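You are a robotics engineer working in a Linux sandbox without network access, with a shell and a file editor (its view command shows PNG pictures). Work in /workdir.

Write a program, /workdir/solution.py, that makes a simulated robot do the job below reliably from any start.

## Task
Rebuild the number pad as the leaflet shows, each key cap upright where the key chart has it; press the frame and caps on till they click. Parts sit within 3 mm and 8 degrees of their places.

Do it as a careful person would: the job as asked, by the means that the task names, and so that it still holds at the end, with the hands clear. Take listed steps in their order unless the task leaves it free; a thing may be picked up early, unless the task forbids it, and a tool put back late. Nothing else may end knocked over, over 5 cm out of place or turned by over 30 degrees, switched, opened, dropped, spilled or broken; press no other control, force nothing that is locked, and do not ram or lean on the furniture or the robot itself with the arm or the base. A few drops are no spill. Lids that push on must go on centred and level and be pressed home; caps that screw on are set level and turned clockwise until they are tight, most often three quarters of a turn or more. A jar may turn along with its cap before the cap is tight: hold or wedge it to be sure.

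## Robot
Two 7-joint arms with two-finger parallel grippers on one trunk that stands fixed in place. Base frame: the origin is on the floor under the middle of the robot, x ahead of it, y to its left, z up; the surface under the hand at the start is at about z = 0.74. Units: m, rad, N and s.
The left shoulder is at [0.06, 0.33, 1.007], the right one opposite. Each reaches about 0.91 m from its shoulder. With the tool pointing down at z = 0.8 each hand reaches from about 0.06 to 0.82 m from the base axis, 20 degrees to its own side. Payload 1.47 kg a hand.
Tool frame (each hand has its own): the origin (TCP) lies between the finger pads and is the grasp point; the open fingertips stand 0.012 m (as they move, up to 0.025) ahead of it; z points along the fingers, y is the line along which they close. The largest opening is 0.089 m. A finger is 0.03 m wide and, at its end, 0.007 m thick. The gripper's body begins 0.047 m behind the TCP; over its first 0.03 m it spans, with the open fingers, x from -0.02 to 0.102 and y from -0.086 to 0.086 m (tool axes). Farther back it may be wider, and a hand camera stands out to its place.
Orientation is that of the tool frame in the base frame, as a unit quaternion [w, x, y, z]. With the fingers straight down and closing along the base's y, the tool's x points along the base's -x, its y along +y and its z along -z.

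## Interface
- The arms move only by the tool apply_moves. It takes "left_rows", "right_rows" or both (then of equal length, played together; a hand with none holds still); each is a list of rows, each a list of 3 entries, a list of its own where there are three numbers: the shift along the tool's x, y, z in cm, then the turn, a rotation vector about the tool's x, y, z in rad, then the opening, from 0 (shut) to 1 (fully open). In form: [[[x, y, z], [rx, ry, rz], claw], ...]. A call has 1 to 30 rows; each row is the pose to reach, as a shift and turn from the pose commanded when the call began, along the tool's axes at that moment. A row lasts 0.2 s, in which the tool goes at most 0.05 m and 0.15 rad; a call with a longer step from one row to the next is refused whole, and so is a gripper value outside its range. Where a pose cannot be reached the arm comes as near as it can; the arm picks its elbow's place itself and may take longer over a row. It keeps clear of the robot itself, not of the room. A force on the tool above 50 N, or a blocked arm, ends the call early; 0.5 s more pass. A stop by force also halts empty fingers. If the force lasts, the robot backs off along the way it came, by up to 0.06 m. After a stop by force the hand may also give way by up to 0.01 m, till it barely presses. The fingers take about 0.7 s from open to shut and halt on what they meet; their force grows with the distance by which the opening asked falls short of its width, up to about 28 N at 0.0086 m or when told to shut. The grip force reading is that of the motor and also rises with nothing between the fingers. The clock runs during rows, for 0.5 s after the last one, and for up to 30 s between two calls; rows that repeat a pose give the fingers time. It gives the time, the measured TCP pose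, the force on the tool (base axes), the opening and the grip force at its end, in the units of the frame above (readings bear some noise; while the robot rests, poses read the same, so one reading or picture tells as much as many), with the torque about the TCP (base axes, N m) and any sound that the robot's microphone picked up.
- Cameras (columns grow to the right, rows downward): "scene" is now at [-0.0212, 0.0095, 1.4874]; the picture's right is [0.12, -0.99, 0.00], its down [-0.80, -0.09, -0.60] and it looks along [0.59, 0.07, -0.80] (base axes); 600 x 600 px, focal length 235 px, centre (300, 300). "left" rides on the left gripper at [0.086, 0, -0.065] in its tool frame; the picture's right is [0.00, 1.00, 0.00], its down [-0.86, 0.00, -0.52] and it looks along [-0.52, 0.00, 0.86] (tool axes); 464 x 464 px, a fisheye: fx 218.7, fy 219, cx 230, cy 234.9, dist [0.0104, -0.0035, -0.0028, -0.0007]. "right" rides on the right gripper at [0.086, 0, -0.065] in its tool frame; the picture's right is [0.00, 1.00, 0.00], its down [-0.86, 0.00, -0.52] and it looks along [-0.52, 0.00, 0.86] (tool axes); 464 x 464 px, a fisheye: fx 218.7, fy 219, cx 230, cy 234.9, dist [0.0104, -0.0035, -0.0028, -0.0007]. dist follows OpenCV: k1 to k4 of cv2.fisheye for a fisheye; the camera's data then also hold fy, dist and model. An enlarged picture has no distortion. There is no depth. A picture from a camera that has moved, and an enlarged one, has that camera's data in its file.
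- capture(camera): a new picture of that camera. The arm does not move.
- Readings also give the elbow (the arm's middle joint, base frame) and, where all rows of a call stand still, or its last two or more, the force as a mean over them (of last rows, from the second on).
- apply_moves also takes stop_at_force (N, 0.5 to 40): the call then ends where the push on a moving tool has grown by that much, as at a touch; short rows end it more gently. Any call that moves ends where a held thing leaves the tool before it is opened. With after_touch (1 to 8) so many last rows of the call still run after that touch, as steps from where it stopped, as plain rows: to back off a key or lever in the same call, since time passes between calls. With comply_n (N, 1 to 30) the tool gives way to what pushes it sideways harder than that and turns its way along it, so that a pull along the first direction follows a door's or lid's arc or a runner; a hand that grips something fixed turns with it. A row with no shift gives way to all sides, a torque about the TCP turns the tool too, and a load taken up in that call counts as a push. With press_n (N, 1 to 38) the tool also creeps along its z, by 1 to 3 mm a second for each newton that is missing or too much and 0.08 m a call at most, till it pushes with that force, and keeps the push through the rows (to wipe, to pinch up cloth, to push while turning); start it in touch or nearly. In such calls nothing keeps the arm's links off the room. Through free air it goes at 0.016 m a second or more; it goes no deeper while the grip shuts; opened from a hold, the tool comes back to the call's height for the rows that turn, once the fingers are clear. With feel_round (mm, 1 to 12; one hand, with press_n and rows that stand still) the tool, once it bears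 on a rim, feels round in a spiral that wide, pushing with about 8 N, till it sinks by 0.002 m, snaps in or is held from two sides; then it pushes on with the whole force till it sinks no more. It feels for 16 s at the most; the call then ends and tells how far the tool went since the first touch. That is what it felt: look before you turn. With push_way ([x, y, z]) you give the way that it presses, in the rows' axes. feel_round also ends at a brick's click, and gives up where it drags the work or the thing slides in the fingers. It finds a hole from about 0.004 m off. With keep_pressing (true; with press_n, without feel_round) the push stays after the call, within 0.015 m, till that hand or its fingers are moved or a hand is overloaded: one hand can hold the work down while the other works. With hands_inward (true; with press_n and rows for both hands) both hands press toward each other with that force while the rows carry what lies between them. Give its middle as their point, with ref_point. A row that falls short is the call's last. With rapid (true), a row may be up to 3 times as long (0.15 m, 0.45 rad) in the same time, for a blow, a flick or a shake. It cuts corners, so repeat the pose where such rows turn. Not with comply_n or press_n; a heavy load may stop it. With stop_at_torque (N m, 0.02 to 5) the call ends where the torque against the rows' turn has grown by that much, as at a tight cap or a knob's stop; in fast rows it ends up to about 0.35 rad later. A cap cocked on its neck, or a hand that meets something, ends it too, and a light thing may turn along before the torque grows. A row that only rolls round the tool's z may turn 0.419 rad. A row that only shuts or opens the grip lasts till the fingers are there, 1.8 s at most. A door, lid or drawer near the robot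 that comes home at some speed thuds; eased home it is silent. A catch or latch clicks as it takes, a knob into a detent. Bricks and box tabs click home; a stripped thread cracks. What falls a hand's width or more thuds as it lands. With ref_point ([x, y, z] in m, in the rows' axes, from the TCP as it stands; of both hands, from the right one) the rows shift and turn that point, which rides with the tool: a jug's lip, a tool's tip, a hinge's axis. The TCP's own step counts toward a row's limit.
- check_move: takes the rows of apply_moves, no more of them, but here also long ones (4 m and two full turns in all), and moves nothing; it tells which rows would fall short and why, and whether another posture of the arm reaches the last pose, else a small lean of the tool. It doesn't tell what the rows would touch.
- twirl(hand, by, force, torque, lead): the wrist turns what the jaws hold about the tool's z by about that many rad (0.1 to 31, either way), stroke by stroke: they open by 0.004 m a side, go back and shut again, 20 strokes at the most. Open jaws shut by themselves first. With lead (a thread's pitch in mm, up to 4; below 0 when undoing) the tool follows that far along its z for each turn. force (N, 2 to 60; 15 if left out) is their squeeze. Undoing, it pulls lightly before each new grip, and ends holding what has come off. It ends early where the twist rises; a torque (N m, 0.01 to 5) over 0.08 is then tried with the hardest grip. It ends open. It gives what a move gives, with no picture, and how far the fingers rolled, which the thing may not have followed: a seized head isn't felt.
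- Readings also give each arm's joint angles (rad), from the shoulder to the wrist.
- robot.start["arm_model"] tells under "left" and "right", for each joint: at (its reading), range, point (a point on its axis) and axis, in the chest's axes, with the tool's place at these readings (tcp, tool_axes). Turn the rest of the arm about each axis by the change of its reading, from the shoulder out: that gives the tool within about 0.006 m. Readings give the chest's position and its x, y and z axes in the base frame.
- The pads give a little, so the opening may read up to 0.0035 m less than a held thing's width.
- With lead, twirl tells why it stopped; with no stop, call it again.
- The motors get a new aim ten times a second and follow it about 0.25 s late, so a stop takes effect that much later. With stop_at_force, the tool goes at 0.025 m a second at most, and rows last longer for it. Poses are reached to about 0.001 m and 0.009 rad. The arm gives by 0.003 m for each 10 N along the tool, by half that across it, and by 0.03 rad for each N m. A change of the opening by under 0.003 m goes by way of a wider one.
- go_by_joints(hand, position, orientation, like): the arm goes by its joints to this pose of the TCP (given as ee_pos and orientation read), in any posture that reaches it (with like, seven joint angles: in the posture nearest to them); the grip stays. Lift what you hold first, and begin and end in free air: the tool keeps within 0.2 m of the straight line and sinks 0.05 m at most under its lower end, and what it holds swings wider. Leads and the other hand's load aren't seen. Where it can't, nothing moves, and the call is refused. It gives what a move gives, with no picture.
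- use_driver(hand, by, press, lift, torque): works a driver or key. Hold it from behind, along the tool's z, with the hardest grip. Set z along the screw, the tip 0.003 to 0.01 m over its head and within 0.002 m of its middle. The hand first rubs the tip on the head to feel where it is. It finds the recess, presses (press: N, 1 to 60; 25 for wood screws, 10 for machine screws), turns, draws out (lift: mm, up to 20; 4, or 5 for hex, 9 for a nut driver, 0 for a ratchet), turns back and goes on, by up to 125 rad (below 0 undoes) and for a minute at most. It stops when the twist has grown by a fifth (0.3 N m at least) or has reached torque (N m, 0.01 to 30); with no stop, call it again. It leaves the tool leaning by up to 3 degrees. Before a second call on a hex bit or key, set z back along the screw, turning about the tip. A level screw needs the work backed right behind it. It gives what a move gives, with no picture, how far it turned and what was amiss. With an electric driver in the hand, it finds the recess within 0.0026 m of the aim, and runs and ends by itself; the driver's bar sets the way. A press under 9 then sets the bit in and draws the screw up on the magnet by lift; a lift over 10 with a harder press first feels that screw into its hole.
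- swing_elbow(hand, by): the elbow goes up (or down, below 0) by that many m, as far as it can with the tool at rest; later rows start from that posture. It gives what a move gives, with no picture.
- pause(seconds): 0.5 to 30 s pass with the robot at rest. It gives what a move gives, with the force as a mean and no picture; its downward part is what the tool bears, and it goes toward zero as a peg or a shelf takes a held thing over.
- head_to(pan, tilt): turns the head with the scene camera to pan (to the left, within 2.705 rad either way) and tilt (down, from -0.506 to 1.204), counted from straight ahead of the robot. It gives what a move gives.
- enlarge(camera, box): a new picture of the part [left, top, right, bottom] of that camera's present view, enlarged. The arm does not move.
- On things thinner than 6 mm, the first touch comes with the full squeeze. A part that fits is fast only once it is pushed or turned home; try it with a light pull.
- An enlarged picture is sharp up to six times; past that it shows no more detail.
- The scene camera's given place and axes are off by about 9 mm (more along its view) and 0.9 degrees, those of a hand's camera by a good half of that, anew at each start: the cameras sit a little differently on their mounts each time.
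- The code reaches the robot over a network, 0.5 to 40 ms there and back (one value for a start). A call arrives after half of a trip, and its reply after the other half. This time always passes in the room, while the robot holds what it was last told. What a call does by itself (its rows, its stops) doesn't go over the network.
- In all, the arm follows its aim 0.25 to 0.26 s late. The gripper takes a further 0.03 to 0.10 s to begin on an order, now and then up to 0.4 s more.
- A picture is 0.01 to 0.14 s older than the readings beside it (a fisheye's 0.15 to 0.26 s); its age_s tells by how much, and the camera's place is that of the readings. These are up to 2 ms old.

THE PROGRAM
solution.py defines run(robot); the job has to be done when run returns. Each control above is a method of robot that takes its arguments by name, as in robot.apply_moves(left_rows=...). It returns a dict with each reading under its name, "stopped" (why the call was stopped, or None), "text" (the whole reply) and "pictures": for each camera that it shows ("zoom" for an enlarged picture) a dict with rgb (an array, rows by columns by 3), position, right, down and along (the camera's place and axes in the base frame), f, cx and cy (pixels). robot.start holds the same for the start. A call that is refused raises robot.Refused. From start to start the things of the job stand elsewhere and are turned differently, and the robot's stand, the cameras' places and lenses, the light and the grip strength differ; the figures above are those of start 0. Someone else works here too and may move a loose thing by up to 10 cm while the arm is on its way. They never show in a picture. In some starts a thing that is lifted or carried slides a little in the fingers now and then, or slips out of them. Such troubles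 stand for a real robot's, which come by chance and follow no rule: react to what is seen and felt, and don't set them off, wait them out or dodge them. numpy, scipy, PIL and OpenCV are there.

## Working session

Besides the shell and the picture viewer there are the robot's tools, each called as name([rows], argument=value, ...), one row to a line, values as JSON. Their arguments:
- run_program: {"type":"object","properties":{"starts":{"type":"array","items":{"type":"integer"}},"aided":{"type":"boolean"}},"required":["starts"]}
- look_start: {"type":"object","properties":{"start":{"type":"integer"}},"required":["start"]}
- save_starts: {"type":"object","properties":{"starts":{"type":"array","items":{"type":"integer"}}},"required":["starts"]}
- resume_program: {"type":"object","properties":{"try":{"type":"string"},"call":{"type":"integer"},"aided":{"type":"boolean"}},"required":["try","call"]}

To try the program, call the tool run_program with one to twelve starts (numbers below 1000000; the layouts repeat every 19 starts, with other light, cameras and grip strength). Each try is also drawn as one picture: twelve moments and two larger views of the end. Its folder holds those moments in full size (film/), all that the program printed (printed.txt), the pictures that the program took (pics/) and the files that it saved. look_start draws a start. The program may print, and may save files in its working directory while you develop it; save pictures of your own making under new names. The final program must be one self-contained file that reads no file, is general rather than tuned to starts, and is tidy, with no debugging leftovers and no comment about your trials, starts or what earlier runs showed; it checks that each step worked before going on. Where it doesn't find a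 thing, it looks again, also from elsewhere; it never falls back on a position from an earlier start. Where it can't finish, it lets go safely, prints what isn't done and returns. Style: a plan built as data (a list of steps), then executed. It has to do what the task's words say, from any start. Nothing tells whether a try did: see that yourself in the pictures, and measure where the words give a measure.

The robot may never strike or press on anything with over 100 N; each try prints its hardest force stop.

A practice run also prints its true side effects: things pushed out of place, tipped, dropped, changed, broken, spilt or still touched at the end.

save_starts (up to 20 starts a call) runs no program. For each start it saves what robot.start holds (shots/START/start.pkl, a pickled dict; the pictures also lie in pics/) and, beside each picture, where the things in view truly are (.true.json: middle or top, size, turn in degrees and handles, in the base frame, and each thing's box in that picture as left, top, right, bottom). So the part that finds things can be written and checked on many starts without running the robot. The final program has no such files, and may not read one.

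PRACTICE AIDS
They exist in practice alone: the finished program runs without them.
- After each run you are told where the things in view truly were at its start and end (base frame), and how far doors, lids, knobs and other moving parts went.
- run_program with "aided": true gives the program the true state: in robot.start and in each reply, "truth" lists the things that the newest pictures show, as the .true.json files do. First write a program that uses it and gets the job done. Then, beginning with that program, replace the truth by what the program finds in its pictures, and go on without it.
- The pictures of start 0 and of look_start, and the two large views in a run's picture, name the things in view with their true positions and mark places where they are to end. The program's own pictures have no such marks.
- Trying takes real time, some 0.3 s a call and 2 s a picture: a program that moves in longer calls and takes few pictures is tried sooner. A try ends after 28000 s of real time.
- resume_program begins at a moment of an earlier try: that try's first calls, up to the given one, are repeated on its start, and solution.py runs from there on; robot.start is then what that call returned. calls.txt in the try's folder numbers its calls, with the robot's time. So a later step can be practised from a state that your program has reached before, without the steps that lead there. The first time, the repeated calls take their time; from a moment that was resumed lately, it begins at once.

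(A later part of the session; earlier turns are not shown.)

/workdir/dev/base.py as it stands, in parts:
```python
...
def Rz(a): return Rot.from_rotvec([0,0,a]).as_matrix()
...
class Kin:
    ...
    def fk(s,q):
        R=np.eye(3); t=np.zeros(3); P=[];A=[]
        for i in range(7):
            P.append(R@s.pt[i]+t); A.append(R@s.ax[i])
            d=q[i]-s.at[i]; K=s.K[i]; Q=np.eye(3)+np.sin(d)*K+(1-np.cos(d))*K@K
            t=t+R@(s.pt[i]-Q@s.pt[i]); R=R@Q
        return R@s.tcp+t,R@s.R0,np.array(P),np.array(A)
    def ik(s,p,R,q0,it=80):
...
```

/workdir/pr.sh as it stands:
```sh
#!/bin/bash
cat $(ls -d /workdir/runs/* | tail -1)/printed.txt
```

```bash
cd /workdir; cat > dev/p1.py <<'E'
"""Rebuilds the number pad: switch board onto the case, frame on top, then the thirteen key caps.

Everything is found with the hand cameras. Poses are 4 x 4 matrices in the base frame, lowered so
that the bench top is z = 0. A part's own frame has its origin under its middle and y toward NUM.
"""
import itertools

import cv2
import numpy as np
from numpy.linalg import inv, norm
from scipy import ndimage, optimize
from scipy.spatial.transform import Rotation

MM = 0.001
UP = np.array([0.0, 0.0, 1.0])
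DOWN = np.diag([-1.0, 1.0, -1.0])  # tool axes with the fingers straight down


class Trouble(Exception):
    """A step did not come out as it should have."""


# ---------------------------------------------------------------------------------------- geometry

def pose(place=(0, 0, 0), axes=None):
    matrix = np.eye(4)
    matrix[:3, 3] = place
    if axes is not None:
        matrix[:3, :3] = axes
    return matrix


def turn(*vector):
    return cv2.Rodrigues(np.array(vector, float))[0]


def turn_of(matrix):
    return Rotation.from_matrix(matrix[:3, :3]).as_rotvec()


def lying(x, y, yaw, z=0.0):
    return pose((x, y, z), turn(0, 0, yaw))


def raised(matrix, by):
    return pose(UP * by) @ matrix


def mapped(matrix, points):
    return points @ matrix[:3, :3].T + matrix[:3, 3]


def heading(vector):
    return np.arctan2(vector[1], vector[0])


def wrap(angle):
    return (angle + np.pi) % (2 * np.pi) - np.pi


def unit(vectors):
    return vectors / (norm(vectors, axis=-1, keepdims=True) + 1e-12)


def apart(one, other):
    """Distance and angle between two poses."""
    between = inv(one) @ other
    return norm(between[:3, 3]), norm(turn_of(between))


def tool_at(x, y, z, lean_x, lean_y, yaw):
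    """The tool pointing down, rolled by yaw and then leaned about the base's x and y."""
    return pose((x, y, z), turn(lean_x, lean_y, 0) @ turn(0, 0, yaw) @ DOWN)


def tool_numbers(tool):
    """The inverse of tool_at."""
    axis = np.cross(-UP, tool[:3, 2])
    lean = unit(axis) * np.arctan2(norm(axis), -tool[2, 2])
    return np.r_[tool[:3, 3], lean[:2], heading(-turn(*-lean) @ tool[:3, 0])]


def tool_way(start, goal, step, laps=0, swing=0.14):
    """Poses along the straight way to the goal, with so many extra full rolls."""
    first = tool_numbers(start)
    change = tool_numbers(goal) - first
    change[5] = wrap(change[5]) + 2 * np.pi * laps
    count = int(max(norm(change[:3]) / step, norm(change[3:]) / swing)) + 1
    return [tool_at(*first + change * (i + 1) / count) for i in range(count)]


def box(width, length, bottom, top, x=0.0, y=0.0):
    """Lower and upper corner of a box whose measures are given in mm."""
    return np.array([[x - width / 2, y - length / 2, bottom], [x + width / 2, y + length / 2, top]]) * MM


def corners(block):
    return np.array(list(itertools.product(*block.T)))


def skin(blocks):
    """Points spread over the faces of the boxes."""
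    points = []
    for low, high in blocks:
        counts = np.clip((high - low) // (5 * MM) + 2, 2, np.maximum(7, (high - low) // (12 * MM))).astype(int)
        grid = np.stack(np.meshgrid(*map(np.linspace, low, high, counts)), -1).reshape(-1, 3)
        points.append(grid[((grid == low) | (grid == high)).any(1)])
    return np.vstack(points)


def hidden(points, eye, frame, blocks):
    """Which points the boxes, standing in that frame, hide from the eye."""
    start = mapped(inv(frame), eye)
    way = (mapped(inv(frame), points) - start)[:, None, None] + 1e-9
    cuts = (np.array(blocks) - start) / way
    enters, leaves = cuts.min(2).max(2), cuts.max(2).min(2)
    return ((enters < leaves) & (enters > 0) & (enters < 1 - 1.2 * MM / norm(way[:, 0], axis=2))).any(1)

E
cat > dev/p3.py <<'E'

# ------------------------------------------------------------------------------------------- hands

BENCH_LEVEL = 0.74  # roughly; each hand then feels for it
OPEN = 0.0884
REACH = 0.636  # shoulder to wrist, a little short of a straight arm
REST_POSTURE = [-0.46, -0.71, 0.37, 2.06, 0.24, 1.75, -0.13]  # elbow inward, wrist in mid range


def tip_length(gap):
    """How far the fingertips stand ahead of the TCP: they swing forward as they close."""
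    return np.interp(gap, np.array([0, 8, 18, 27, 40, 62, 75, 88.4]) * MM,
                     np.array([23.7, 24.5, 24.9, 24.6, 23.7, 20.2, 16.8, 12]) * MM)


def gripper_blocks(gap):
    """Fingers, links and body as boxes in the tool frame."""
    half, tip = gap / 2 / MM, tip_length(gap) / MM
    blocks = [box(40, 2 * max(60, half + 42), -77, -45), box(76, 124, -150, -70), box(110, 110, -300, -150)]
    for side in (-1, 1):
        blocks += [box(30, 7, tip - 20, tip, y=side * (half + 3.5)),
                   box(30, 14, tip - 42, tip - 20, y=side * (half + 7)),
                   box(36, 38, -45, tip - 42, y=side * (half + 14))]
    return blocks


CAMERA_BLOCK = box(32, 36, -100, -47, x=86)


def camera_pose(picture):
    axes = np.array([picture["right"], picture["down"], picture["along"]], float).T
    return pose(picture["position"], Rotation.from_matrix(axes).as_matrix())


class Hand:
    """One arm with its gripper and camera."""

    def __init__(self, robot, side):
        self.robot, self.side = robot, side
        self.sign = 1 if side == "left" else -1
        self.level = BENCH_LEVEL
        self.opening = OPEN
        self.held = self.grip = None  # the part in the fingers and its pose in the tool frame
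        self.clicks = 0
        self.settled = True
        self.read(robot.start)
        self.aim = self.tool
        self.shoulder = np.add(robot.start["chest position"], robot.start["arm_model"][side]["point"][0])
        self.shoulder[2] -= BENCH_LEVEL
        self.lens = robot.start["pictures"][side]
        self.given_mount = self.mount = inv(self.reading) @ camera_pose(self.lens)
        self.rest = tool_at(0.33, 0.28 * self.sign, 0.41, 0, 0, np.pi)
        self.resting = False

    def read(self, reply):
        w, x, y, z = reply[f"{self.side}_orientation"]
        self.reading = pose(reply[f"{self.side}_ee_pos"], Rotation.from_quat([x, y, z, w]).as_matrix())
        self.gap = reply[f"{self.side}_finger_gap"]
        self.wrist = reply[f"{self.side}_joint angles"][6]
        self.elbow = np.array(reply[f"{self.side}_elbow"])
        self.clicks += any(line.startswith("heard") and "snap" in line for line in reply["text"].splitlines())
        return reply

    @property
    def tool(self):
        return raised(self.reading, -self.level)

    def stretch(self, tool):
        """Distance from the shoulder to the wrist with the tool at that pose."""
        out = tool[:3, 3] - 0.247 * tool[:3, 2] - self.shoulder
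        return norm(out - 0.076 * unit(out - out @ tool[:3, 2] * tool[:3, 2]))

    def reaches(self, tool):
        """Whether the pose is in reach, and neither against the own base nor under the other hand."""
        return (self.stretch(tool) < REACH and norm(tool[:2, 3] - self.shoulder[:2]) > 0.25
                and norm(tool[:2, 3] - self.rest[:2, 3] * [1, -1]) > 0.15)

    def wrist_roll(self, tool):
        """How far from the middle of its range the wrist would be rolled at that pose, and is now."""
        def roll(matrix):
            return tool_numbers(matrix)[5] - heading(matrix[:3, 3] - self.shoulder)
        now = self.sign * self.wrist * 1.06  # the other joints take a small share of a roll
        then = now + wrap(roll(tool) - roll(self.tool))
        return (then if abs(then) < 3.2 else wrap(then)), now

    def laps(self, goal):
        """The full rolls to add on the way to the goal, so that the wrist stays within its range."""
        then, now = self.wrist_roll(goal)
        swing = wrap(heading(goal[:3, 3] - self.shoulder) - heading(self.tool[:3, 3] - self.shoulder))
        return round((then - now + swing - wrap(tool_numbers(goal)[5] - tool_numbers(self.aim)[5])) / (2 * np.pi))

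    def move(self, goal, step=0.045, opening=None, stop=None, laps=0):
        """Goes straight to the goal in rows of that length. Tells whether it got there."""
        self.opening = self.opening if opening is None else min(opening, OPEN)
        self.resting = self.settled = False
        guard = {} if stop is None else {"stop_at_force": stop}
        way = tool_way(self.aim, goal, step, laps)
        for first in range(0, len(way), 21):
            stage = way[first:first + 21]
            rows = [[(row[:3, 3] * 100).tolist(), turn_of(row).tolist(), float(self.opening / OPEN)]
                    for row in inv(self.aim) @ stage]
            reply = self.read(self.robot.apply_moves(**{f"{self.side}_rows": rows}, **guard))
            distance, angle = apart(stage[-1], self.tool)
            if reply["stopped"] or distance > 6 * MM or angle > 0.05:
                self.aim = self.tool
                return False
            off = inv(stage[-1]) @ self.tool  # the motors' aim lies between what was asked and what is read
            self.aim = stage[-1] @ pose(off[:3, 3] / 2, turn(*turn_of(off) / 2))
        return True

    def go(self, goal, **how):
        if not self.move(goal, **how):
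            raise Trouble(f"the {self.side} hand did not get to where it was going")

    def align(self, goal, within=0.55 * MM):
        """Goes to a near goal and corrects for the friction in the joints."""
        for _ in range(4):
            self.go(goal, step=8 * MM)
            if norm((self.tool - goal)[:2, 3]) < within and abs((self.tool - goal)[2, 3]) < 2 * within:
                break

    def set_fingers(self, opening):
        self.move(self.aim, opening=opening)
        self.settle()

    def settle(self):
        if not self.settled:
            self.read(self.robot.pause(seconds=0.5))
            self.settled = True

    def take_rest_posture(self):
        x, y, z, w = Rotation.from_matrix(self.rest[:3, :3]).as_quat().tolist()
        self.read(self.robot.go_by_joints(hand=self.side, position=(self.rest[:3, 3] + UP * self.level).tolist(),
                                          orientation=[w, x, y, z], like=REST_POSTURE))
        self.aim, self.resting, self.settled = self.tool, True, False

    def photograph(self, points):
        """An enlarged picture that shows these points."""
        self.settle()
        local = mapped(inv(self.tool @ self.mount), points)
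        angles = np.minimum(np.arctan2(norm(local[:, :2], axis=1), local[:, 2]), 0.98)
        pixels = unit(local[:, :2]) * angles[:, None] * self.lens["f"] + [self.lens["cx"], self.lens["cy"]]
        size = self.lens["rgb"].shape[0]
        half = np.clip(np.ptp(pixels, axis=0).max() / 2 + 4, size / 12, size / 3)
        middle = np.clip((pixels.min(0) + pixels.max(0)) / 2, half, size - half)
        reply = self.read(self.robot.enlarge(camera=self.side, box=np.r_[middle - half, middle + half].tolist()))
        return View(self, reply["pictures"]["zoom"])


class View:
    """An enlarged picture together with the state of the hand that took it."""

    def __init__(self, hand, picture):
        self.hand, self.gap = hand, hand.gap
        self.rgb = picture["rgb"].astype(np.float32)
        self.focus, self.centre = picture["f"], np.array([picture["cx"], picture["cy"]])
        self.reading = hand.reading.copy()  # the camera's axes are given more finely than the tool's
        self.reading[:3, :3] = (camera_pose(picture) @ inv(hand.given_mount))[:3, :3]

    @property
    def tool(self):
        return raised(self.reading, -self.hand.level)

    @property
    def camera(self):
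        return self.tool @ self.hand.mount

    def colours(self, points):
        """The colours seen at a grid of points; NaN outside the picture."""
        local = mapped(inv(self.camera), points)
        pixels = (local[..., :2] / np.maximum(local[..., 2:], 1e-6) * self.focus + self.centre).astype(np.float32)
        return cv2.remap(self.rgb, np.clip(pixels, -9, 9999), None, cv2.INTER_CUBIC, borderValue=(np.nan,) * 3)

E
cat > dev/t_collect.py <<'E'
import pickle,time
def dump(v):
    return dict(side=v.hand.side,gap=v.gap,rgb=v.rgb.astype(np.uint8),focus=v.focus,centre=v.centre,reading=v.reading)
def square(x,y,hx,hy,z=0): return np.array([[x+a*hx,y+b*hy,z] for a in(-1,1) for b in(-1,1)])
def run(robot):
    t0=time.time()
    H={s:Hand(robot,s) for s in ('right','left')}
    for h in H.values(): h.take_rest_posture(); print(h.side,h.tool[:3,3],h.elbow,h.wrist)
    tr={(t['name'],tuple(t['centre'])):t for t in robot.start['truth']}
    out=dict(mount={s:h.mount for s,h in H.items()},tiles={},caps=[],cal={},level={})
    for side in ('left','right'):
        h=H[side]; out['tiles'][side]=[]
        for y in (0.22,-0.10):
            y*=h.sign
            yaw=h.sign*np.pi/2
            T=tool_at(0.58,y,0.40,0,0,yaw); T=tool_at(0,0,0,-0.2*h.sign*(y*h.sign<0),0,yaw)
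            T[:3,3]=[0.58,y,0.40]-mapped(T,h.mount[:3,3])
            print('stretch',h.stretch(T))
            h.go(T,laps=h.laps(T)); print(h.side,h.tool[:3,3],h.elbow,h.wrist,h.wrist_roll(T))
            for tx in (0.44,0.76):
                for ty in (0.12,0.37):
                    v=h.photograph(square(tx,ty*np.sign(y),0.17,0.135)); out['tiles'][side].append(dump(v))
            for t in robot.enlarge(camera=side,box=[0,0,464,464])['truth']: tr.setdefault((t['name'],tuple(t['centre'])),t)
            if side=='left':
                for t in tr.values():
                    if t['name']=='key cap' and (t['centre'][1]>0.06)==(y>0):
                        v=h.photograph(square(*t['centre'][:2],0.035,0.035,0.013)); out['caps'].append((t,dump(v)))
        case=[t for t in tr.values() if t['name']=='keypad case'][0]; c=np.array(case['centre'][:2])
        spots=[(x,y) for x in (0.36,0.4,0.44,0.48) for y in h.sign*np.array([-0.05,0,0.05,0.1,0.15,0.2])]
        s=max(spots,key=lambda s:min(norm(np.array(t['centre'][:2])-s)-max(t['size'])/2 for t in tr.values()))
        T=tool_at(*s,0.10,0,0,h.sign*np.pi/2); h.go(T,opening=0,laps=h.laps(T)); h.go(raised(T,-0.055),step=0.02)
        r=h.move(raised(T,-0.09),step=0.0015,stop=3); h.settle(); lv=h.reading[2,3]-tip_length(0); print('touch',r,lv,h.gap)
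        h.level=lv; h.aim=h.tool; out['level'][side]=lv
        h.go(raised(T,0.03),opening=OPEN)
        out['cal'][side]=[]
        az=heading(np.r_[c,0]-h.shoulder)
        for k,(roll,z) in enumerate(((-2.3,0.13),(-0.8,0.21),(0.8,0.13),(2.3,0.21))):
            T=tool_at(*c,z,0,0,az+np.pi+roll*h.sign)
            while h.stretch(T)>REACH-0.005 or T[0,3]>0.64: T[:2,3]-=0.01*np.array([np.cos(az),np.sin(az)])
            ok=h.move(T,laps=h.laps(T)); print(ok,h.tool[:3,3],h.elbow,h.wrist,h.stretch(T))
            v=h.photograph(mapped(lying(*c,np.radians(case['yaw'])),square(0,0,0.05,0.1,0.018))); out['cal'][side].append(dump(v))
        h.go(raised(h.tool,0.05)); h.go(h.rest,laps=h.laps(h.rest)); print('rest',h.elbow,h.wrist); h.take_rest_posture()
    out['truth']=list(tr.values())
    pickle.dump(out,open('data.pkl','wb')); print('real',time.time()-t0)
E
cat dev/p1.py dev/p3.py dev/t_collect.py > solution.py; grep -rh -i "heard" runs/00[89]*/printed.txt | cut -c1-200 | head -4
```

```text
press 72.7 [0.6936 0.0367 0.7977] F [-1.4  0.9  0.6] gap 0.0218 ['heard: snap', "stopped in row 9 (left hand): the force on the tool changed by as much as was asked; the commanded pose now lies on the
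30.0 [-0.  -0.  30.8] [ 3.  -0.8  2.7] ['heard: snap']
43.0 [ 0.6  1.  44.2] [-0.9  0.2  3.5] ['heard: snap']
```

run_program(starts=[3,21], aided=true)

```text
start 3: the program crashed; ended at 9 s after 5 calls; force stops 0; side effects: none; picture: runs/012_start3/film.png
truly, at the start (base frame, m): keypad case middle [0.597, 0.053, 0.753], turned -94.0 degrees; switch board middle [0.697, 0.174, 0.746], turned -92.0 degrees; top frame middle [0.725, 0.322, 0.752], turned -87.0 degrees; key cap middle [0.653, -0.228, 0.746], turned 59.0 degrees; key cap middle [0.745, 0.061, 0.746], turned 84.0 degrees; key cap middle [0.77, -0.107, 0.746], turned 103.0 degrees; key cap middle [0.824, -0.133, 0.746], turned -165.0 degrees; key cap middle [0.807, -0.045, 0.746], turned 150.0 degrees; key cap middle [0.679, -0.109, 0.746], turned -96.0 degrees; key cap middle [0.532, 0.19, 0.746], turned -156.0 degrees; key cap middle [0.707, -0.155, 0.746], turned -24.0 degrees; key cap middle [0.581, -0.091, 0.746], turned 86.0 degrees; key cap middle [0.532, -0.052, 0.746], turned 83.0 degrees; key cap middle [0.815, 0.054, 0.746], turned 50.0 degrees; key cap middle [0.743, -0.05, 0.746], turned 149.0 degrees; key cap middle [0.815, 0.152, 0.746], turned 106.0 degrees
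truly, at the end (base frame, m): keypad case middle [0.597, 0.053, 0.753], turned -94.0 degrees; switch board middle [0.697, 0.174, 0.746], turned -92.0 degrees; top frame middle [0.725, 0.322, 0.752], turned -87.0 degrees; key cap middle [0.653, -0.228, 0.746], turned 59.0 degrees; key cap middle [0.745, 0.061, 0.746], turned 84.0 degrees; key cap middle [0.77, -0.107, 0.746], turned 103.0 degrees; key cap middle [0.807, -0.045, 0.746], turned 150.0 degrees; key cap middle [0.679, -0.109, 0.746], turned -96.0 degrees; key cap middle [0.532, 0.19, 0.746], turned -156.0 degrees; key cap middle [0.707, -0.155, 0.746], turned -24.0 degrees; key cap middle [0.581, -0.091, 0.746], turned 86.0 degrees; key cap middle [0.532, -0.052, 0.746], turned 83.0 degrees; key cap middle [0.815, 0.054, 0.746], turned 50.0 degrees; key cap middle [0.743, -0.05, 0.746], turned 149.0 degrees; key cap middle [0.815, 0.152, 0.746], turned 106.0 degrees; scrap tray middle [0.686, 0.448, 0.75], turned -90.0 degrees
right [ 0.4592 -0.2036  0.2803] [ 0.0709 -0.3791  1.3001] -2.286
left [0.3294 0.2802 0.4095] [-0.0705  0.2529  1.2635] -0.112
stretch 0.5448398882153311
left [0.5813 0.3078 0.3358] [0.1575 0.3375 1.2874] -1.499 (np.float64(-1.5837618902946542), -1.5889400000000002)
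Traceback (most recent call last):
  File "solution.py", line 313, in run
    v=h.photograph(square(tx,ty*np.sign(y),0.17,0.135)); out['tiles'][side].append(dump(v))
  File "solution.py", line 264, in photograph
    reply = self.read(self.robot.enlarge(camera=self.side, box=np.r_[middle - half, middle + half].tolist()))
  File "solution.py", line 174, in read
    w, x, y, z = reply[f"{self.side}_orientation"]
                 ~~~~~^^^^^^^^^^^^^^^^^^^^^^^^^^^^
KeyError: 'left_orientation'

start 21: the program crashed; ended at 11 s after 5 calls; force stops 0; side effects: none; picture: runs/012_start21/film.png
truly, at the start (base frame, m): keypad case middle [0.653, -0.051, 0.753], turned -106.0 degrees; switch board middle [0.566, 0.069, 0.746], turned -86.0 degrees; top frame middle [0.65, 0.175, 0.752], turned -93.0 degrees; key cap middle [0.5, -0.12, 0.746], turned 164.0 degrees; key cap middle [0.523, -0.225, 0.746], turned 134.0 degrees; key cap middle [0.475, -0.181, 0.746], turned 180.0 degrees; key cap middle [0.665, -0.263, 0.746], turned 91.0 degrees; key cap middle [0.408, -0.077, 0.746], turned -46.0 degrees; key cap middle [0.488, -0.349, 0.746], turned -75.0 degrees; key cap middle [0.606, -0.207, 0.746], turned 43.0 degrees; key cap middle [0.433, -0.313, 0.746], turned -15.0 degrees; key cap middle [0.58, -0.354, 0.746], turned 67.0 degrees; key cap middle [0.449, -0.231, 0.746], turned 37.0 degrees; key cap middle [0.677, -0.181, 0.746], turned 21.0 degrees; key cap middle [0.476, -0.075, 0.746], turned -32.0 degrees; key cap middle [0.374, -0.282, 0.746], turned -84.0 degrees
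truly, at the end (base frame, m): keypad case middle [0.653, -0.051, 0.753], turned -106.0 degrees; switch board middle [0.566, 0.069, 0.746], turned -86.0 degrees; top frame middle [0.65, 0.175, 0.752], turned -93.0 degrees; key cap middle [0.5, -0.12, 0.746], turned 164.0 degrees; key cap middle [0.523, -0.225, 0.746], turned 134.0 degrees; key cap middle [0.475, -0.181, 0.746], turned 180.0 degrees; key cap middle [0.665, -0.263, 0.746], turned 91.0 degrees; key cap middle [0.408, -0.077, 0.746], turned -46.0 degrees; key cap middle [0.488, -0.349, 0.746], turned -75.0 degrees; key cap middle [0.606, -0.207, 0.746], turned 43.0 degrees; key cap middle [0.433, -0.313, 0.746], turned -15.0 degrees; key cap middle [0.58, -0.354, 0.746], turned 67.0 degrees; key cap middle [0.449, -0.231, 0.746], turned 37.0 degrees; key cap middle [0.677, -0.181, 0.746], turned 21.0 degrees; key cap middle [0.476, -0.075, 0.746], turned -32.0 degrees; key cap middle [0.374, -0.282, 0.746], turned -84.0 degrees
right [ 0.3301 -0.2799  0.4099] [-0.0678 -0.2532  1.2631] -0.108
left [0.3303 0.2803 0.4101] [-0.0681  0.2522  1.262 ] -0.115
stretch 0.5448566106593568
left [0.5821 0.3089 0.335 ] [0.1571 0.3358 1.2867] -1.497 (np.float64(-1.5802479964483547), -1.5868200000000001)
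Traceback (most recent call last):
  File "solution.py", line 313, in run
    v=h.photograph(square(tx,ty*np.sign(y),0.17,0.135)); out['tiles'][side].append(dump(v))
  File "solution.py", line 264, in photograph
    reply = self.read(self.robot.enlarge(camera=self.side, box=np.r_[middle - half, middle + half].tolist()))
  File "solution.py", line 174, in read
    w, x, y, z = reply[f"{self.side}_orientation"]
                 ~~~~~^^^^^^^^^^^^^^^^^^^^^^^^^^^^
KeyError: 'left_orientation'
```

```bash
cd /workdir; ./pr.sh | cut -c1-220
```

```text
right [ 0.4592 -0.2036  0.2803] [ 0.0709 -0.3791  1.3001] -2.286
left [0.3294 0.2802 0.4095] [-0.0705  0.2529  1.2635] -0.112
stretch 0.5448398882153311
left [0.5813 0.3078 0.3358] [0.1575 0.3375 1.2874] -1.499 (np.float64(-1.5837618902946542), -1.5889400000000002)
Traceback (most recent call last):
  File "solution.py", line 313, in run
    v=h.photograph(square(tx,ty*np.sign(y),0.17,0.135)); out['tiles'][side].append(dump(v))
  File "solution.py", line 264, in photograph
    reply = self.read(self.robot.enlarge(camera=self.side, box=np.r_[middle - half, middle + half].tolist()))
  File "solution.py", line 174, in read
    w, x, y, z = reply[f"{self.side}_orientation"]
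                 ~~~~~^^^^^^^^^^^^^^^^^^^^^^^^^^^^
KeyError: 'left_orientation'
```

```bash
cd /workdir; cat runs/012_start3/calls.txt | cut -c1-400; python3 - <<'E'
exec(open('dev/base.py').read())
for s in range(19):
  S=pickle.load(open(f'shots/{s}/start.pkl','rb')); o=[]
  for h in ('left','right'):
    k=Kin(S,h); a=np.array(S[h+'_joint angles']); b=np.array([-0.46,-0.71,0.37,2.06,0.24,1.75,-0.13])
    P=np.array([k.fk(a+(b-a)*t)[0] for t in np.linspace(0,1,21)])
    o+=[a.round(2),P.min(0).round(2),P.max(0).round(2)]
  print(s,*o)
E
```

```text
1 1.6 s go_by_joints
2 5.0 s go_by_joints
3 8.0 s apply_moves
4 9.0 s pause
5 9.1 s enlarge
0 [ 1.21 -0.22 -0.68  2.1  -0.15  1.21 -2.56] [0.33 0.14 1.01] [0.44 0.28 1.15] [ 0.52 -0.34 -0.24  2.06 -0.08  1.41 -2.84] [ 0.33 -0.28  1.07] [ 0.43 -0.24  1.15]
1 [ 0.48 -0.08  0.06  1.88  0.    1.34 -2.61] [0.33 0.1  1.05] [0.45 0.28 1.15] [ 0.62 -0.25 -0.43  2.1  -0.11  1.27 -2.91] [ 0.33 -0.3   1.03] [ 0.47 -0.27  1.15]
2 [ 0.58 -0.19  0.1   2.    0.02  1.33 -2.47] [0.33 0.06 1.05] [0.39 0.28 1.15] [-1.06 -0.37  0.72  2.1   0.25  1.33  2.71] [ 0.33 -0.41  1.04] [ 0.45 -0.28  1.15]
3 [ 1.12 -0.25 -0.62  2.16 -0.15  1.19 -2.57] [0.33 0.15 1.  ] [0.44 0.28 1.15] [ 1.26 -0.18 -0.85  2.1  -0.15  1.17 -2.66] [ 0.33 -0.28  0.99] [ 0.47 -0.18  1.15]
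4 [ 1.04 -0.51 -0.39  2.13 -0.19  1.49 -2.43] [0.33 0.16 1.09] [0.36 0.28 1.15] [ 1.44 -0.34 -1.23  2.06 -0.34  1.22 -2.79] [ 0.33 -0.33  0.99] [ 0.5  -0.28  1.16]
5 [ 0.78 -0.4  -0.39  2.25 -0.16  1.27 -2.68] [0.33 0.21 1.02] [0.41 0.28 1.15] [ 0.62 -0.2  -0.42  2.11 -0.09  1.22 -2.91] [ 0.33 -0.29  1.01] [ 0.48 -0.26  1.15]
6 [ 1.06 -0.36 -0.38  2.09 -0.13  1.39 -2.42] [0.33 0.11 1.07] [0.38 0.28 1.15] [ 0.82 -0.52 -0.43  2.13 -0.21  1.49 -2.68] [ 0.33 -0.28  1.09] [ 0.39 -0.25  1.15]
7 [ 0.43  0.07  0.2   1.87 -0.01  1.2  -2.5 ] [0.33 0.04 1.  ] [0.46 0.28 1.15] [ 0.67 -0.52 -0.44  2.24 -0.22  1.38 -2.82] [ 0.33 -0.31  1.05] [ 0.4  -0.28  1.15]
8 [ 1.03 -0.3  -0.53  2.01 -0.15  1.39 -2.59] [0.33 0.17 1.07] [0.43 0.28 1.15] [ 0.74 -0.3  -0.32  2.18 -0.1   1.24 -2.67] [ 0.33 -0.28  1.02] [ 0.43 -0.18  1.15]
9 [ 0.72 -0.13 -0.2   1.97 -0.03  1.29 -2.62] [0.33 0.12 1.04] [0.45 0.28 1.15] [ 0.96 -0.44 -0.52  2.18 -0.22  1.35 -2.62] [ 0.33 -0.28  1.05] [ 0.41 -0.21  1.15]
10 [ 0.7  -0.13 -0.21  2.12 -0.03  1.14 -2.63] [0.33 0.13 0.99] [0.45 0.28 1.15] [-0.97 -0.84  0.75  2.17  0.53  1.64  2.77] [ 0.33 -0.28  1.07] [ 0.38 -0.26  1.15]
11 [ 0.47 -0.06  0.07  1.95  0.    1.25 -2.6 ] [0.33 0.09 1.02] [0.45 0.28 1.15] [ 0.65 -0.26 -0.4   2.16 -0.11  1.22 -2.84] [ 0.33 -0.29  1.01] [ 0.46 -0.25  1.15]
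12 [ 0.64 -0.17 -0.16  2.02 -0.03  1.28 -2.65] [0.33 0.14 1.04] [0.44 0.28 1.15] [ 0.97 -0.19 -0.67  2.15 -0.13  1.14 -2.78] [ 0.33 -0.29  0.98] [ 0.48 -0.22  1.15]
13 [ 0.62 -0.16 -0.13  2.05 -0.02  1.24 -2.65] [0.33 0.13 1.02] [0.44 0.28 1.15] [ 0.52 -0.32 -0.26  2.22 -0.09  1.23 -2.84] [ 0.33 -0.29  1.01] [ 0.43 -0.24  1.15]
14 [ 0.7  -0.19 -0.22  2.11 -0.04  1.22 -2.65] [0.33 0.14 1.01] [0.44 0.28 1.15] [ 0.35 -0.41 -0.05  2.14 -0.02  1.41 -2.83] [ 0.33 -0.28  1.07] [ 0.4  -0.23  1.15]
15 [ 0.72 -0.13 -0.2   1.98 -0.03  1.29 -2.62] [0.33 0.12 1.04] [0.45 0.28 1.15] [-1.14 -0.58  0.87  2.03  0.43  1.52  2.76] [ 0.33 -0.32  1.08] [ 0.44 -0.28  1.15]
16 [ 0.87 -0.27 -0.19  1.98 -0.05  1.43 -2.45] [0.33 0.09 1.08] [0.38 0.28 1.15] [-0.94 -0.85  0.71  2.22  0.52  1.63  2.75] [ 0.33 -0.28  1.07] [ 0.37 -0.27  1.15]
17 [ 0.7  -0.24 -0.03  2.03 -0.01  1.35 -2.48] [0.33 0.08 1.06] [0.39 0.28 1.15] [ 1.   -0.3  -0.82  2.07 -0.22  1.29 -2.87] [ 0.33 -0.32  1.03] [ 0.48 -0.28  1.15]
18 [ 0.68 -0.2  -0.2   2.03 -0.04  1.31 -2.66] [0.33 0.15 1.04] [0.44 0.28 1.15] [ 0.62 -0.34 -0.22  2.04 -0.07  1.43 -2.72] [ 0.33 -0.28  1.08] [ 0.42 -0.2   1.15]
```

View /workdir/runs/012_start3/film.png

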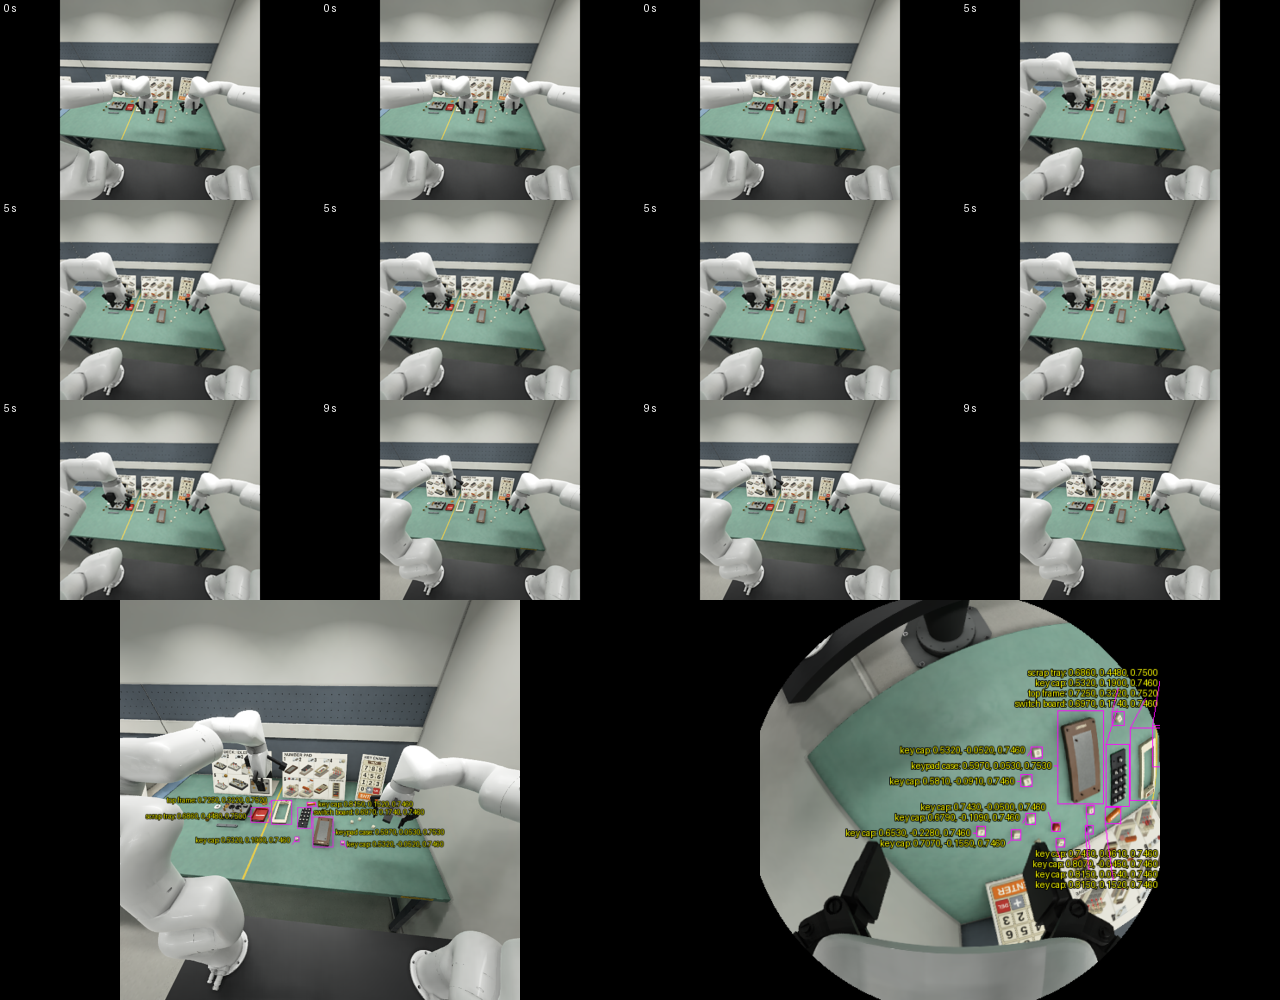

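```bash
cd /workdir; python3 - <<'E'
exec(open('dev/base.py').read())
b=np.array([-0.46,-0.71,0.37,2.06,0.24,1.75,-0.13])
def nearest(k,p,R,like):
    q=k.ik(p,R,like)
    for i in range(30): q=k.ik(p,R,q+0.3*(like-q))
    return q
def el(k,a,b): return np.array([k.fk(a+(b-a)*t)[2][3] for t in np.linspace(0,1,21)]),np.array([k.fk(a+(b-a)*t)[0] for t in np.linspace(0,1,21)])
for s in range(19):
    S=pickle.load(open(f'shots/{s}/start.pkl','rb')); h='right'
    k=Kin(S,h); a=np.array(S[h+'_joint angles']); p,R=k.fk(a)[:2]
    E,P=el(k,a,b)
    like=np.r_[-1.2,-0.5,1.2,a[3:]]
    m=k.ik(p,R,like); m=nearest(k,p,R,like)
    E1,P1=el(k,a,m); E2,P2=el(k,m,b)
    print(s,'direct',E[0,1].round(3),E[:,1].min().round(3),'| two',m.round(2),E1[:,1].min().round(3),E1[-1,1].round(3),E2[:,1].min().round(3),np.abs(P1-p).max(0).round(3))
E
```

```text
0 direct -0.365 -0.365 | two [-1.93 -1.56  0.68  1.91  1.17  2.38  2.26] -0.365 -0.068 -0.245 [0.146 0.059 0.164]
1 direct -0.364 -0.365 | two [-1.84 -1.47  0.91  1.98  1.16  2.12  2.31] -0.367 -0.063 -0.245 [0.13  0.057 0.197]
2 direct -0.252 -0.252 | two [-1.27 -0.46  0.88  2.1   0.36  1.37  2.61] -0.252 -0.222 -0.245 [0.    0.    0.002]
3 direct -0.36 -0.385 | two [-0.84 -0.28  1.1   2.09  0.27  1.19 -3.01] -0.36 -0.255 -0.255 [0.005 0.002 0.05 ]
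4 direct -0.416 -0.427 | two [-1.85 -1.36  1.08  1.96  1.17  1.93  2.35] -0.442 -0.072 -0.245 [0.184 0.094 0.291]
5 direct -0.354 -0.358 | two [-1.78 -1.44  0.98  1.99  1.17  2.04  2.37] -0.361 -0.059 -0.245 [0.119 0.056 0.206]
6 direct -0.42 -0.42 | two [-2.6  -1.81  0.08  1.85  1.12  3.06  1.64] -0.42 -0.18 -0.245 [0.266 0.14  0.164]
7 direct -0.412 -0.412 | two [-2.12 -1.75  0.57  2.07  1.15  2.52  1.98] -0.412 -0.092 -0.245 [0.176 0.067 0.162]
8 direct -0.368 -0.37 | two [-0.7  -0.5   0.9   2.17  0.4   1.32 -3.11] -0.368 -0.227 -0.245 [0.009 0.002 0.038]
9 direct -0.412 -0.412 | two [-1.81 -1.66  0.69  2.02  1.18  2.39  2.32] -0.418 -0.051 -0.245 [0.172 0.081 0.183]
10 direct -0.152 -0.245 | two [-1.01 -0.87  0.76  2.17  0.56  1.66  2.74] -0.152 -0.142 -0.245 [0. 0. 0.]
11 direct -0.363 -0.365 | two [-1.74 -1.49  0.93  2.03  1.17  2.09  2.38] -0.368 -0.051 -0.245 [0.121 0.051 0.195]
12 direct -0.36 -0.373 | two [-0.89 -0.31  1.04  2.14  0.29  1.17 -3.12] -0.36 -0.252 -0.252 [0.004 0.002 0.043]
13 direct -0.364 -0.364 | two [-1.73 -1.57  0.86  2.09  1.17  2.17  2.34] -0.365 -0.047 -0.245 [0.114 0.043 0.17 ]
14 direct -0.356 -0.356 | two [-1.98 -1.69  0.55  1.97  1.17  2.54  2.19] -0.356 -0.07 -0.245 [0.136 0.063 0.144]
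15 direct -0.193 -0.245 | two [-1.19 -0.61  0.9   2.02  0.47  1.53  2.73] -0.193 -0.183 -0.245 [0. 0. 0.]
16 direct -0.153 -0.245 | two [-1.01 -0.89  0.73  2.21  0.55  1.66  2.7 ] -0.153 -0.139 -0.245 [0. 0. 0.]
17 direct -0.394 -0.397 | two [-1.89 -1.43  0.94  1.95  1.16  2.08  2.29] -0.405 -0.072 -0.245 [0.164 0.077 0.233]
18 direct -0.367 -0.367 | two [-1.85 -1.58  0.64  1.89  1.19  2.44  2.37] -0.369 -0.057 -0.245 [0.15  0.075 0.164]
```

```bash
cd /workdir; python3 - <<'E'
s=open('dev/p3.py').read()
s=s.replace('''        reply = self.read(self.robot.enlarge(camera=self.side, box=np.r_[middle - half, middle + half].tolist()))
''','''        reply = self.robot.enlarge(camera=self.side, box=np.r_[middle - half, middle + half].tolist())
''')
open('dev/p3.py','w').write(s)
E
cat dev/p1.py dev/p3.py > solution.py; cat >> solution.py <<'E'
def run(robot):
    h=Hand(robot,'right'); print(h.elbow,robot.start['right_joint angles'])
    o=h.read(robot.swing_elbow(hand='right',by=0.1)); print(h.elbow,o['right_joint angles'],o['stopped'],[l for l in o['text'].split('\n') if not l.startswith(('left_','right_','chest'))])
    o=h.read(robot.go_by_joints(hand='right',position=[0.33,-0.28,1.15],orientation=[0,1,0,0],like=REST_POSTURE)); print(h.elbow,o['right_joint angles'],o['stopped'],[l for l in o['text'].split('\n') if not l.startswith(('left_','right_','chest'))])
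E
```

```text
(no output)
```

run_program(starts=[3,4,12], aided=true)

```text
start 3: the program ran to its end; ended at 3 s after 2 calls; force stops 0; side effects: none; picture: runs/013_start3/film.png
truly, at the start (base frame, m): keypad case middle [0.597, 0.053, 0.753], turned -94.0 degrees; switch board middle [0.697, 0.174, 0.746], turned -92.0 degrees; top frame middle [0.725, 0.322, 0.752], turned -87.0 degrees; key cap middle [0.653, -0.228, 0.746], turned 59.0 degrees; key cap middle [0.745, 0.061, 0.746], turned 84.0 degrees; key cap middle [0.77, -0.107, 0.746], turned 103.0 degrees; key cap middle [0.824, -0.133, 0.746], turned -165.0 degrees; key cap middle [0.807, -0.045, 0.746], turned 150.0 degrees; key cap middle [0.679, -0.109, 0.746], turned -96.0 degrees; key cap middle [0.532, 0.19, 0.746], turned -156.0 degrees; key cap middle [0.707, -0.155, 0.746], turned -24.0 degrees; key cap middle [0.581, -0.091, 0.746], turned 86.0 degrees; key cap middle [0.532, -0.052, 0.746], turned 83.0 degrees; key cap middle [0.815, 0.054, 0.746], turned 50.0 degrees; key cap middle [0.743, -0.05, 0.746], turned 149.0 degrees; key cap middle [0.815, 0.152, 0.746], turned 106.0 degrees
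truly, at the end (base frame, m): keypad case middle [0.597, 0.053, 0.753], turned -94.0 degrees; switch board middle [0.697, 0.174, 0.746], turned -92.0 degrees; top frame middle [0.725, 0.322, 0.752], turned -87.0 degrees; key cap middle [0.653, -0.228, 0.746], turned 59.0 degrees; key cap middle [0.745, 0.061, 0.746], turned 84.0 degrees; key cap middle [0.77, -0.107, 0.746], turned 103.0 degrees; key cap middle [0.807, -0.045, 0.746], turned 150.0 degrees; key cap middle [0.679, -0.109, 0.746], turned -96.0 degrees; key cap middle [0.532, 0.19, 0.746], turned -156.0 degrees; key cap middle [0.707, -0.155, 0.746], turned -24.0 degrees; key cap middle [0.581, -0.091, 0.746], turned 86.0 degrees; key cap middle [0.532, -0.052, 0.746], turned 83.0 degrees; key cap middle [0.815, 0.054, 0.746], turned 50.0 degrees; key cap middle [0.743, -0.05, 0.746], turned 149.0 degrees; key cap middle [0.815, 0.152, 0.746], turned 106.0 degrees
[ 0.0944 -0.3604  1.3008] [1.257, -0.183, -0.846, 2.1, -0.148, 1.168, -2.665]
[ 0.0944 -0.3604  1.3008] [1.257, -0.183, -0.846, 2.1, -0.148, 1.168, -2.665] None ['time: 0.8', 'right hand out of reach, approached as far as the arm can: row 1', 'head pan, tilt: [0.086, 0.726]']
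[ 0.065  -0.3686  1.3015] [0.89, -0.243, -0.56, 2.101, -0.065, 1.241, -2.306] stopped (right hand): the arm was blocked (forearm on something outside); the commanded pose is now the measured one ['time: 3.2', 'the right forearm leant on something, up to 18 N', 'head pan, tilt: [0.086, 0.726]', 'stops so far: 1', 'stopped (right hand): the arm was blocked (forearm on something outside); the commanded pose is now the measured one']

start 4: the program ran to its end; ended at 5 s after 2 calls; force stops 0; side effects: none; picture: runs/013_start4/film.png
truly, at the start (base frame, m): keypad case middle [0.596, -0.01, 0.753], turned -90.0 degrees; switch board middle [0.613, 0.088, 0.746], turned -91.0 degrees; top frame middle [0.521, 0.234, 0.752], turned -96.0 degrees; key cap middle [0.738, -0.017, 0.746], turned -55.0 degrees; key cap middle [0.534, -0.152, 0.746], turned -19.0 degrees; key cap middle [0.452, -0.151, 0.746], turned 111.0 degrees; key cap middle [0.675, 0.208, 0.746], turned -76.0 degrees; key cap middle [0.481, -0.248, 0.746], turned 134.0 degrees; key cap middle [0.652, -0.287, 0.746], turned 139.0 degrees; key cap middle [0.569, -0.092, 0.746], turned -7.0 degrees; key cap middle [0.473, -0.07, 0.746], turned 100.0 degrees; key cap middle [0.45, 0.008, 0.746], turned -163.0 degrees; key cap middle [0.627, -0.136, 0.746], turned 130.0 degrees; key cap middle [0.623, 0.147, 0.746], turned 161.0 degrees; key cap middle [0.565, -0.212, 0.746], turned -25.0 degrees; key cap middle [0.669, -0.115, 0.746], turned -100.0 degrees
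truly, at the end (base frame, m): keypad case middle [0.596, -0.01, 0.753], turned -90.0 degrees; switch board middle [0.613, 0.088, 0.746], turned -91.0 degrees; top frame middle [0.521, 0.234, 0.752], turned -96.0 degrees; key cap middle [0.738, -0.017, 0.746], turned -55.0 degrees; key cap middle [0.534, -0.152, 0.746], turned -19.0 degrees; key cap middle [0.452, -0.151, 0.746], turned 111.0 degrees; key cap middle [0.675, 0.208, 0.746], turned -76.0 degrees; key cap middle [0.481, -0.248, 0.746], turned 134.0 degrees; key cap middle [0.652, -0.287, 0.746], turned 139.0 degrees; key cap middle [0.569, -0.092, 0.746], turned -7.0 degrees; key cap middle [0.473, -0.07, 0.746], turned 100.0 degrees; key cap middle [0.45, 0.008, 0.746], turned -163.0 degrees; key cap middle [0.627, -0.136, 0.746], turned 130.0 degrees; key cap middle [0.623, 0.147, 0.746], turned 161.0 degrees; key cap middle [0.565, -0.212, 0.746], turned -25.0 degrees; key cap middle [0.669, -0.115, 0.746], turned -100.0 degrees
[ 0.1003 -0.4169  1.29  ] [1.44, -0.337, -1.23, 2.059, -0.339, 1.218, -2.793]
[ 0.0934 -0.3983  1.2931] [1.358, -0.274, -1.178, 2.063, -0.271, 1.199, -2.847] None ['time: 0.9', 'right hand out of reach, approached as far as the arm can: row 1']
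[-0.0717 -0.2535  1.2618] [-0.424, -0.698, 0.349, 2.059, 0.22, 1.744, -0.108] None ['time: 4.7']

start 12: the program ran to its end; ended at 3 s after 2 calls; force stops 0; side effects: none; picture: runs/013_start12/film.png
truly, at the start (base frame, m): keypad case middle [0.701, 0.027, 0.753], turned -88.0 degrees; switch board middle [0.698, 0.164, 0.746], turned -94.0 degrees; top frame middle [0.67, 0.307, 0.752], turned 97.0 degrees; key cap middle [0.802, 0.101, 0.746], turned 78.0 degrees; key cap middle [0.754, -0.245, 0.746], turned 9.0 degrees; key cap middle [0.574, 0.211, 0.746], turned 170.0 degrees; key cap middle [0.737, -0.131, 0.746], turned 41.0 degrees; key cap middle [0.636, -0.092, 0.746], turned 16.0 degrees; key cap middle [0.549, 0.077, 0.746], turned 131.0 degrees; key cap middle [0.712, -0.3, 0.746], turned 129.0 degrees; key cap middle [0.778, -0.195, 0.746], turned 154.0 degrees; key cap middle [0.437, -0.084, 0.746], turned 171.0 degrees; key cap middle [0.517, 0.013, 0.746], turned -34.0 degrees; key cap middle [0.551, -0.106, 0.746], turned 131.0 degrees; key cap middle [0.763, -0.048, 0.746], turned 154.0 degrees; key cap middle [0.61, -0.23, 0.746], turned 90.0 degrees
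truly, at the end (base frame, m): keypad case middle [0.701, 0.027, 0.753], turned -88.0 degrees; switch board middle [0.698, 0.164, 0.746], turned -94.0 degrees; top frame middle [0.67, 0.307, 0.752], turned 97.0 degrees; key cap middle [0.802, 0.101, 0.746], turned 78.0 degrees; key cap middle [0.754, -0.245, 0.746], turned 9.0 degrees; key cap middle [0.574, 0.211, 0.746], turned 170.0 degrees; key cap middle [0.737, -0.131, 0.746], turned 41.0 degrees; key cap middle [0.636, -0.092, 0.746], turned 16.0 degrees; key cap middle [0.549, 0.077, 0.746], turned 131.0 degrees; key cap middle [0.712, -0.3, 0.746], turned 129.0 degrees; key cap middle [0.778, -0.195, 0.746], turned 154.0 degrees; key cap middle [0.437, -0.084, 0.746], turned 171.0 degrees; key cap middle [0.517, 0.013, 0.746], turned -34.0 degrees; key cap middle [0.551, -0.106, 0.746], turned 131.0 degrees; key cap middle [0.763, -0.048, 0.746], turned 154.0 degrees; key cap middle [0.61, -0.23, 0.746], turned 90.0 degrees
[ 0.0823 -0.3603  1.304 ] [0.967, -0.188, -0.67, 2.15, -0.129, 1.143, -2.782]
[ 0.0823 -0.3603  1.304 ] [0.967, -0.188, -0.67, 2.15, -0.129, 1.143, -2.782] None ['time: 0.8', 'right hand out of reach, approached as far as the arm can: row 1', 'head pan, tilt: [0.162, 0.911]']
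[ 0.0455 -0.3763  1.2994] [0.679, -0.302, -0.461, 2.136, -0.059, 1.262, -2.217] stopped (right hand): the arm was blocked; the commanded pose is now the measured one ['time: 2.6', 'the right forearm leant on something, up to 12 N', 'head pan, tilt: [0.162, 0.911]', 'stops so far: 1', 'stopped (right hand): the arm was blocked; the commanded pose is now the measured one']
```

```bash
cd /workdir; python3 - <<'E'
exec(open('dev/base.py').read())
b=np.array([-0.46,-0.71,0.37,2.06,0.24,1.75,-0.13])
def bulge(k,q):
    t,R,P,A=k.fk(q); a=A[3]*np.sign(-A[3][1]); f=P[4]-P[3]
    return min((P[3]+f*u+a*o)[1]-r for u,o,r in((0,.06,.055),(0.25,.05,.055),(0.5,0.02,.05),(1,0,.06)))
S=pickle.load(open(f'shots/0/start.pkl','rb')); k=Kin(S,'right')
for q in ([0.89,-0.243,-0.56,2.101,-0.065,1.241,-2.306],[0.679,-0.302,-0.461,2.136,-0.059,1.262,-2.217]): print('touch',bulge(k,np.array(q)))
p=np.array([0.43,-0.02,1.08]); R=Rz(np.pi+0.7)@DOWN
m=k.ik(p,R,[0,0.05,0.7,1.8,0,1.4,0]); print(m,k.fk(m)[2][3],bulge(k,m),bulge(k,b))
for s in range(19):
    S=pickle.load(open(f'shots/{s}/start.pkl','rb')); a=np.array(S['right_joint angles'])
    f=lambda a,b:round(min(bulge(k,a+(b-a)*t) for t in np.linspace(0,1,21)),3)
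    print(s,round(bulge(k,a),3),'direct',f(a,b),'via',f(a,m),f(m,b))
E
```

```text
touch -0.47994003657993367
touch -0.4876507178503257
[ 0.0018  0.0177  0.7033  1.7012 -0.0115  1.4268  0.0067] [ 0.1054 -0.2961  1.2992] -0.39674552945429586 -0.35724585401384695
0 -0.478 direct -0.478 via -0.478 -0.407
1 -0.477 direct -0.479 via -0.477 -0.407
2 -0.441 direct -0.441 via -0.441 -0.407
3 -0.47 direct -0.497 via -0.47 -0.407
4 -0.527 direct -0.538 via -0.527 -0.407
5 -0.468 direct -0.472 via -0.468 -0.407
6 -0.528 direct -0.528 via -0.528 -0.407
7 -0.524 direct -0.524 via -0.524 -0.407
8 -0.478 direct -0.48 via -0.478 -0.407
9 -0.519 direct -0.519 via -0.519 -0.407
10 -0.297 direct -0.357 via -0.403 -0.407
11 -0.476 direct -0.478 via -0.476 -0.407
12 -0.472 direct -0.487 via -0.472 -0.407
13 -0.477 direct -0.477 via -0.477 -0.407
14 -0.468 direct -0.468 via -0.468 -0.407
15 -0.35 direct -0.357 via -0.405 -0.407
16 -0.308 direct -0.357 via -0.403 -0.407
17 -0.507 direct -0.51 via -0.507 -0.407
18 -0.477 direct -0.477 via -0.477 -0.407
```

```bash
cd /workdir; python3 - <<'E'
s=open('dev/p3.py').read()
a=s.index('    def take_rest_posture'); b=s.index('    def photograph')
s=s[:a]+'''    def take_posture(self, goal, joints):
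        x, y, z, w = Rotation.from_matrix(goal[:3, :3]).as_quat().tolist()
        reply = self.read(self.robot.go_by_joints(hand=self.side, position=(goal[:3, 3] + UP * self.level).tolist(),
                                                  orientation=[w, x, y, z], like=joints))
        self.aim, self.resting, self.settled = self.tool, goal is self.rest, False
        if reply["stopped"]:
            raise Trouble(f"the {self.side} arm was stopped: {reply['stopped']}")

'''+s[b:]
s=s.replace('''wrist in mid range
''','''wrist in mid range
SWUNG_IN = tool_at(0.43, -0.02, 0.34, 0, 0, np.pi + 0.7), [0.0, 0.02, 0.7, 1.7, 0.0, 1.43, 0.0]
''',1)
open('dev/p3.py','w').write(s)
s=open('dev/t_collect.py').read()
s=s.replace("    for h in H.values(): h.take_rest_posture(); print(h.side,h.tool[:3,3],h.elbow,h.wrist)","    H['left'].take_posture(H['left'].rest,REST_POSTURE); H['right'].take_posture(*SWUNG_IN); H['right'].take_posture(H['right'].rest,REST_POSTURE)")
s=s.replace("h.take_rest_posture()","h.take_posture(h.rest,REST_POSTURE)")
s=s.replace("def run(robot):\n","import builtins\nLOG=[]\ndef print(*a): LOG.append(' '.join(map(str,a))); open('log.txt','a').write(LOG[-1]+'\\n')\nnp.set_printoptions(precision=4,suppress=True)\ndef run(robot):\n")
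open('dev/t_collect.py','w').write(s)
E
cat dev/p1.py dev/p3.py dev/t_collect.py > solution.py
```

```text
(no output)
```

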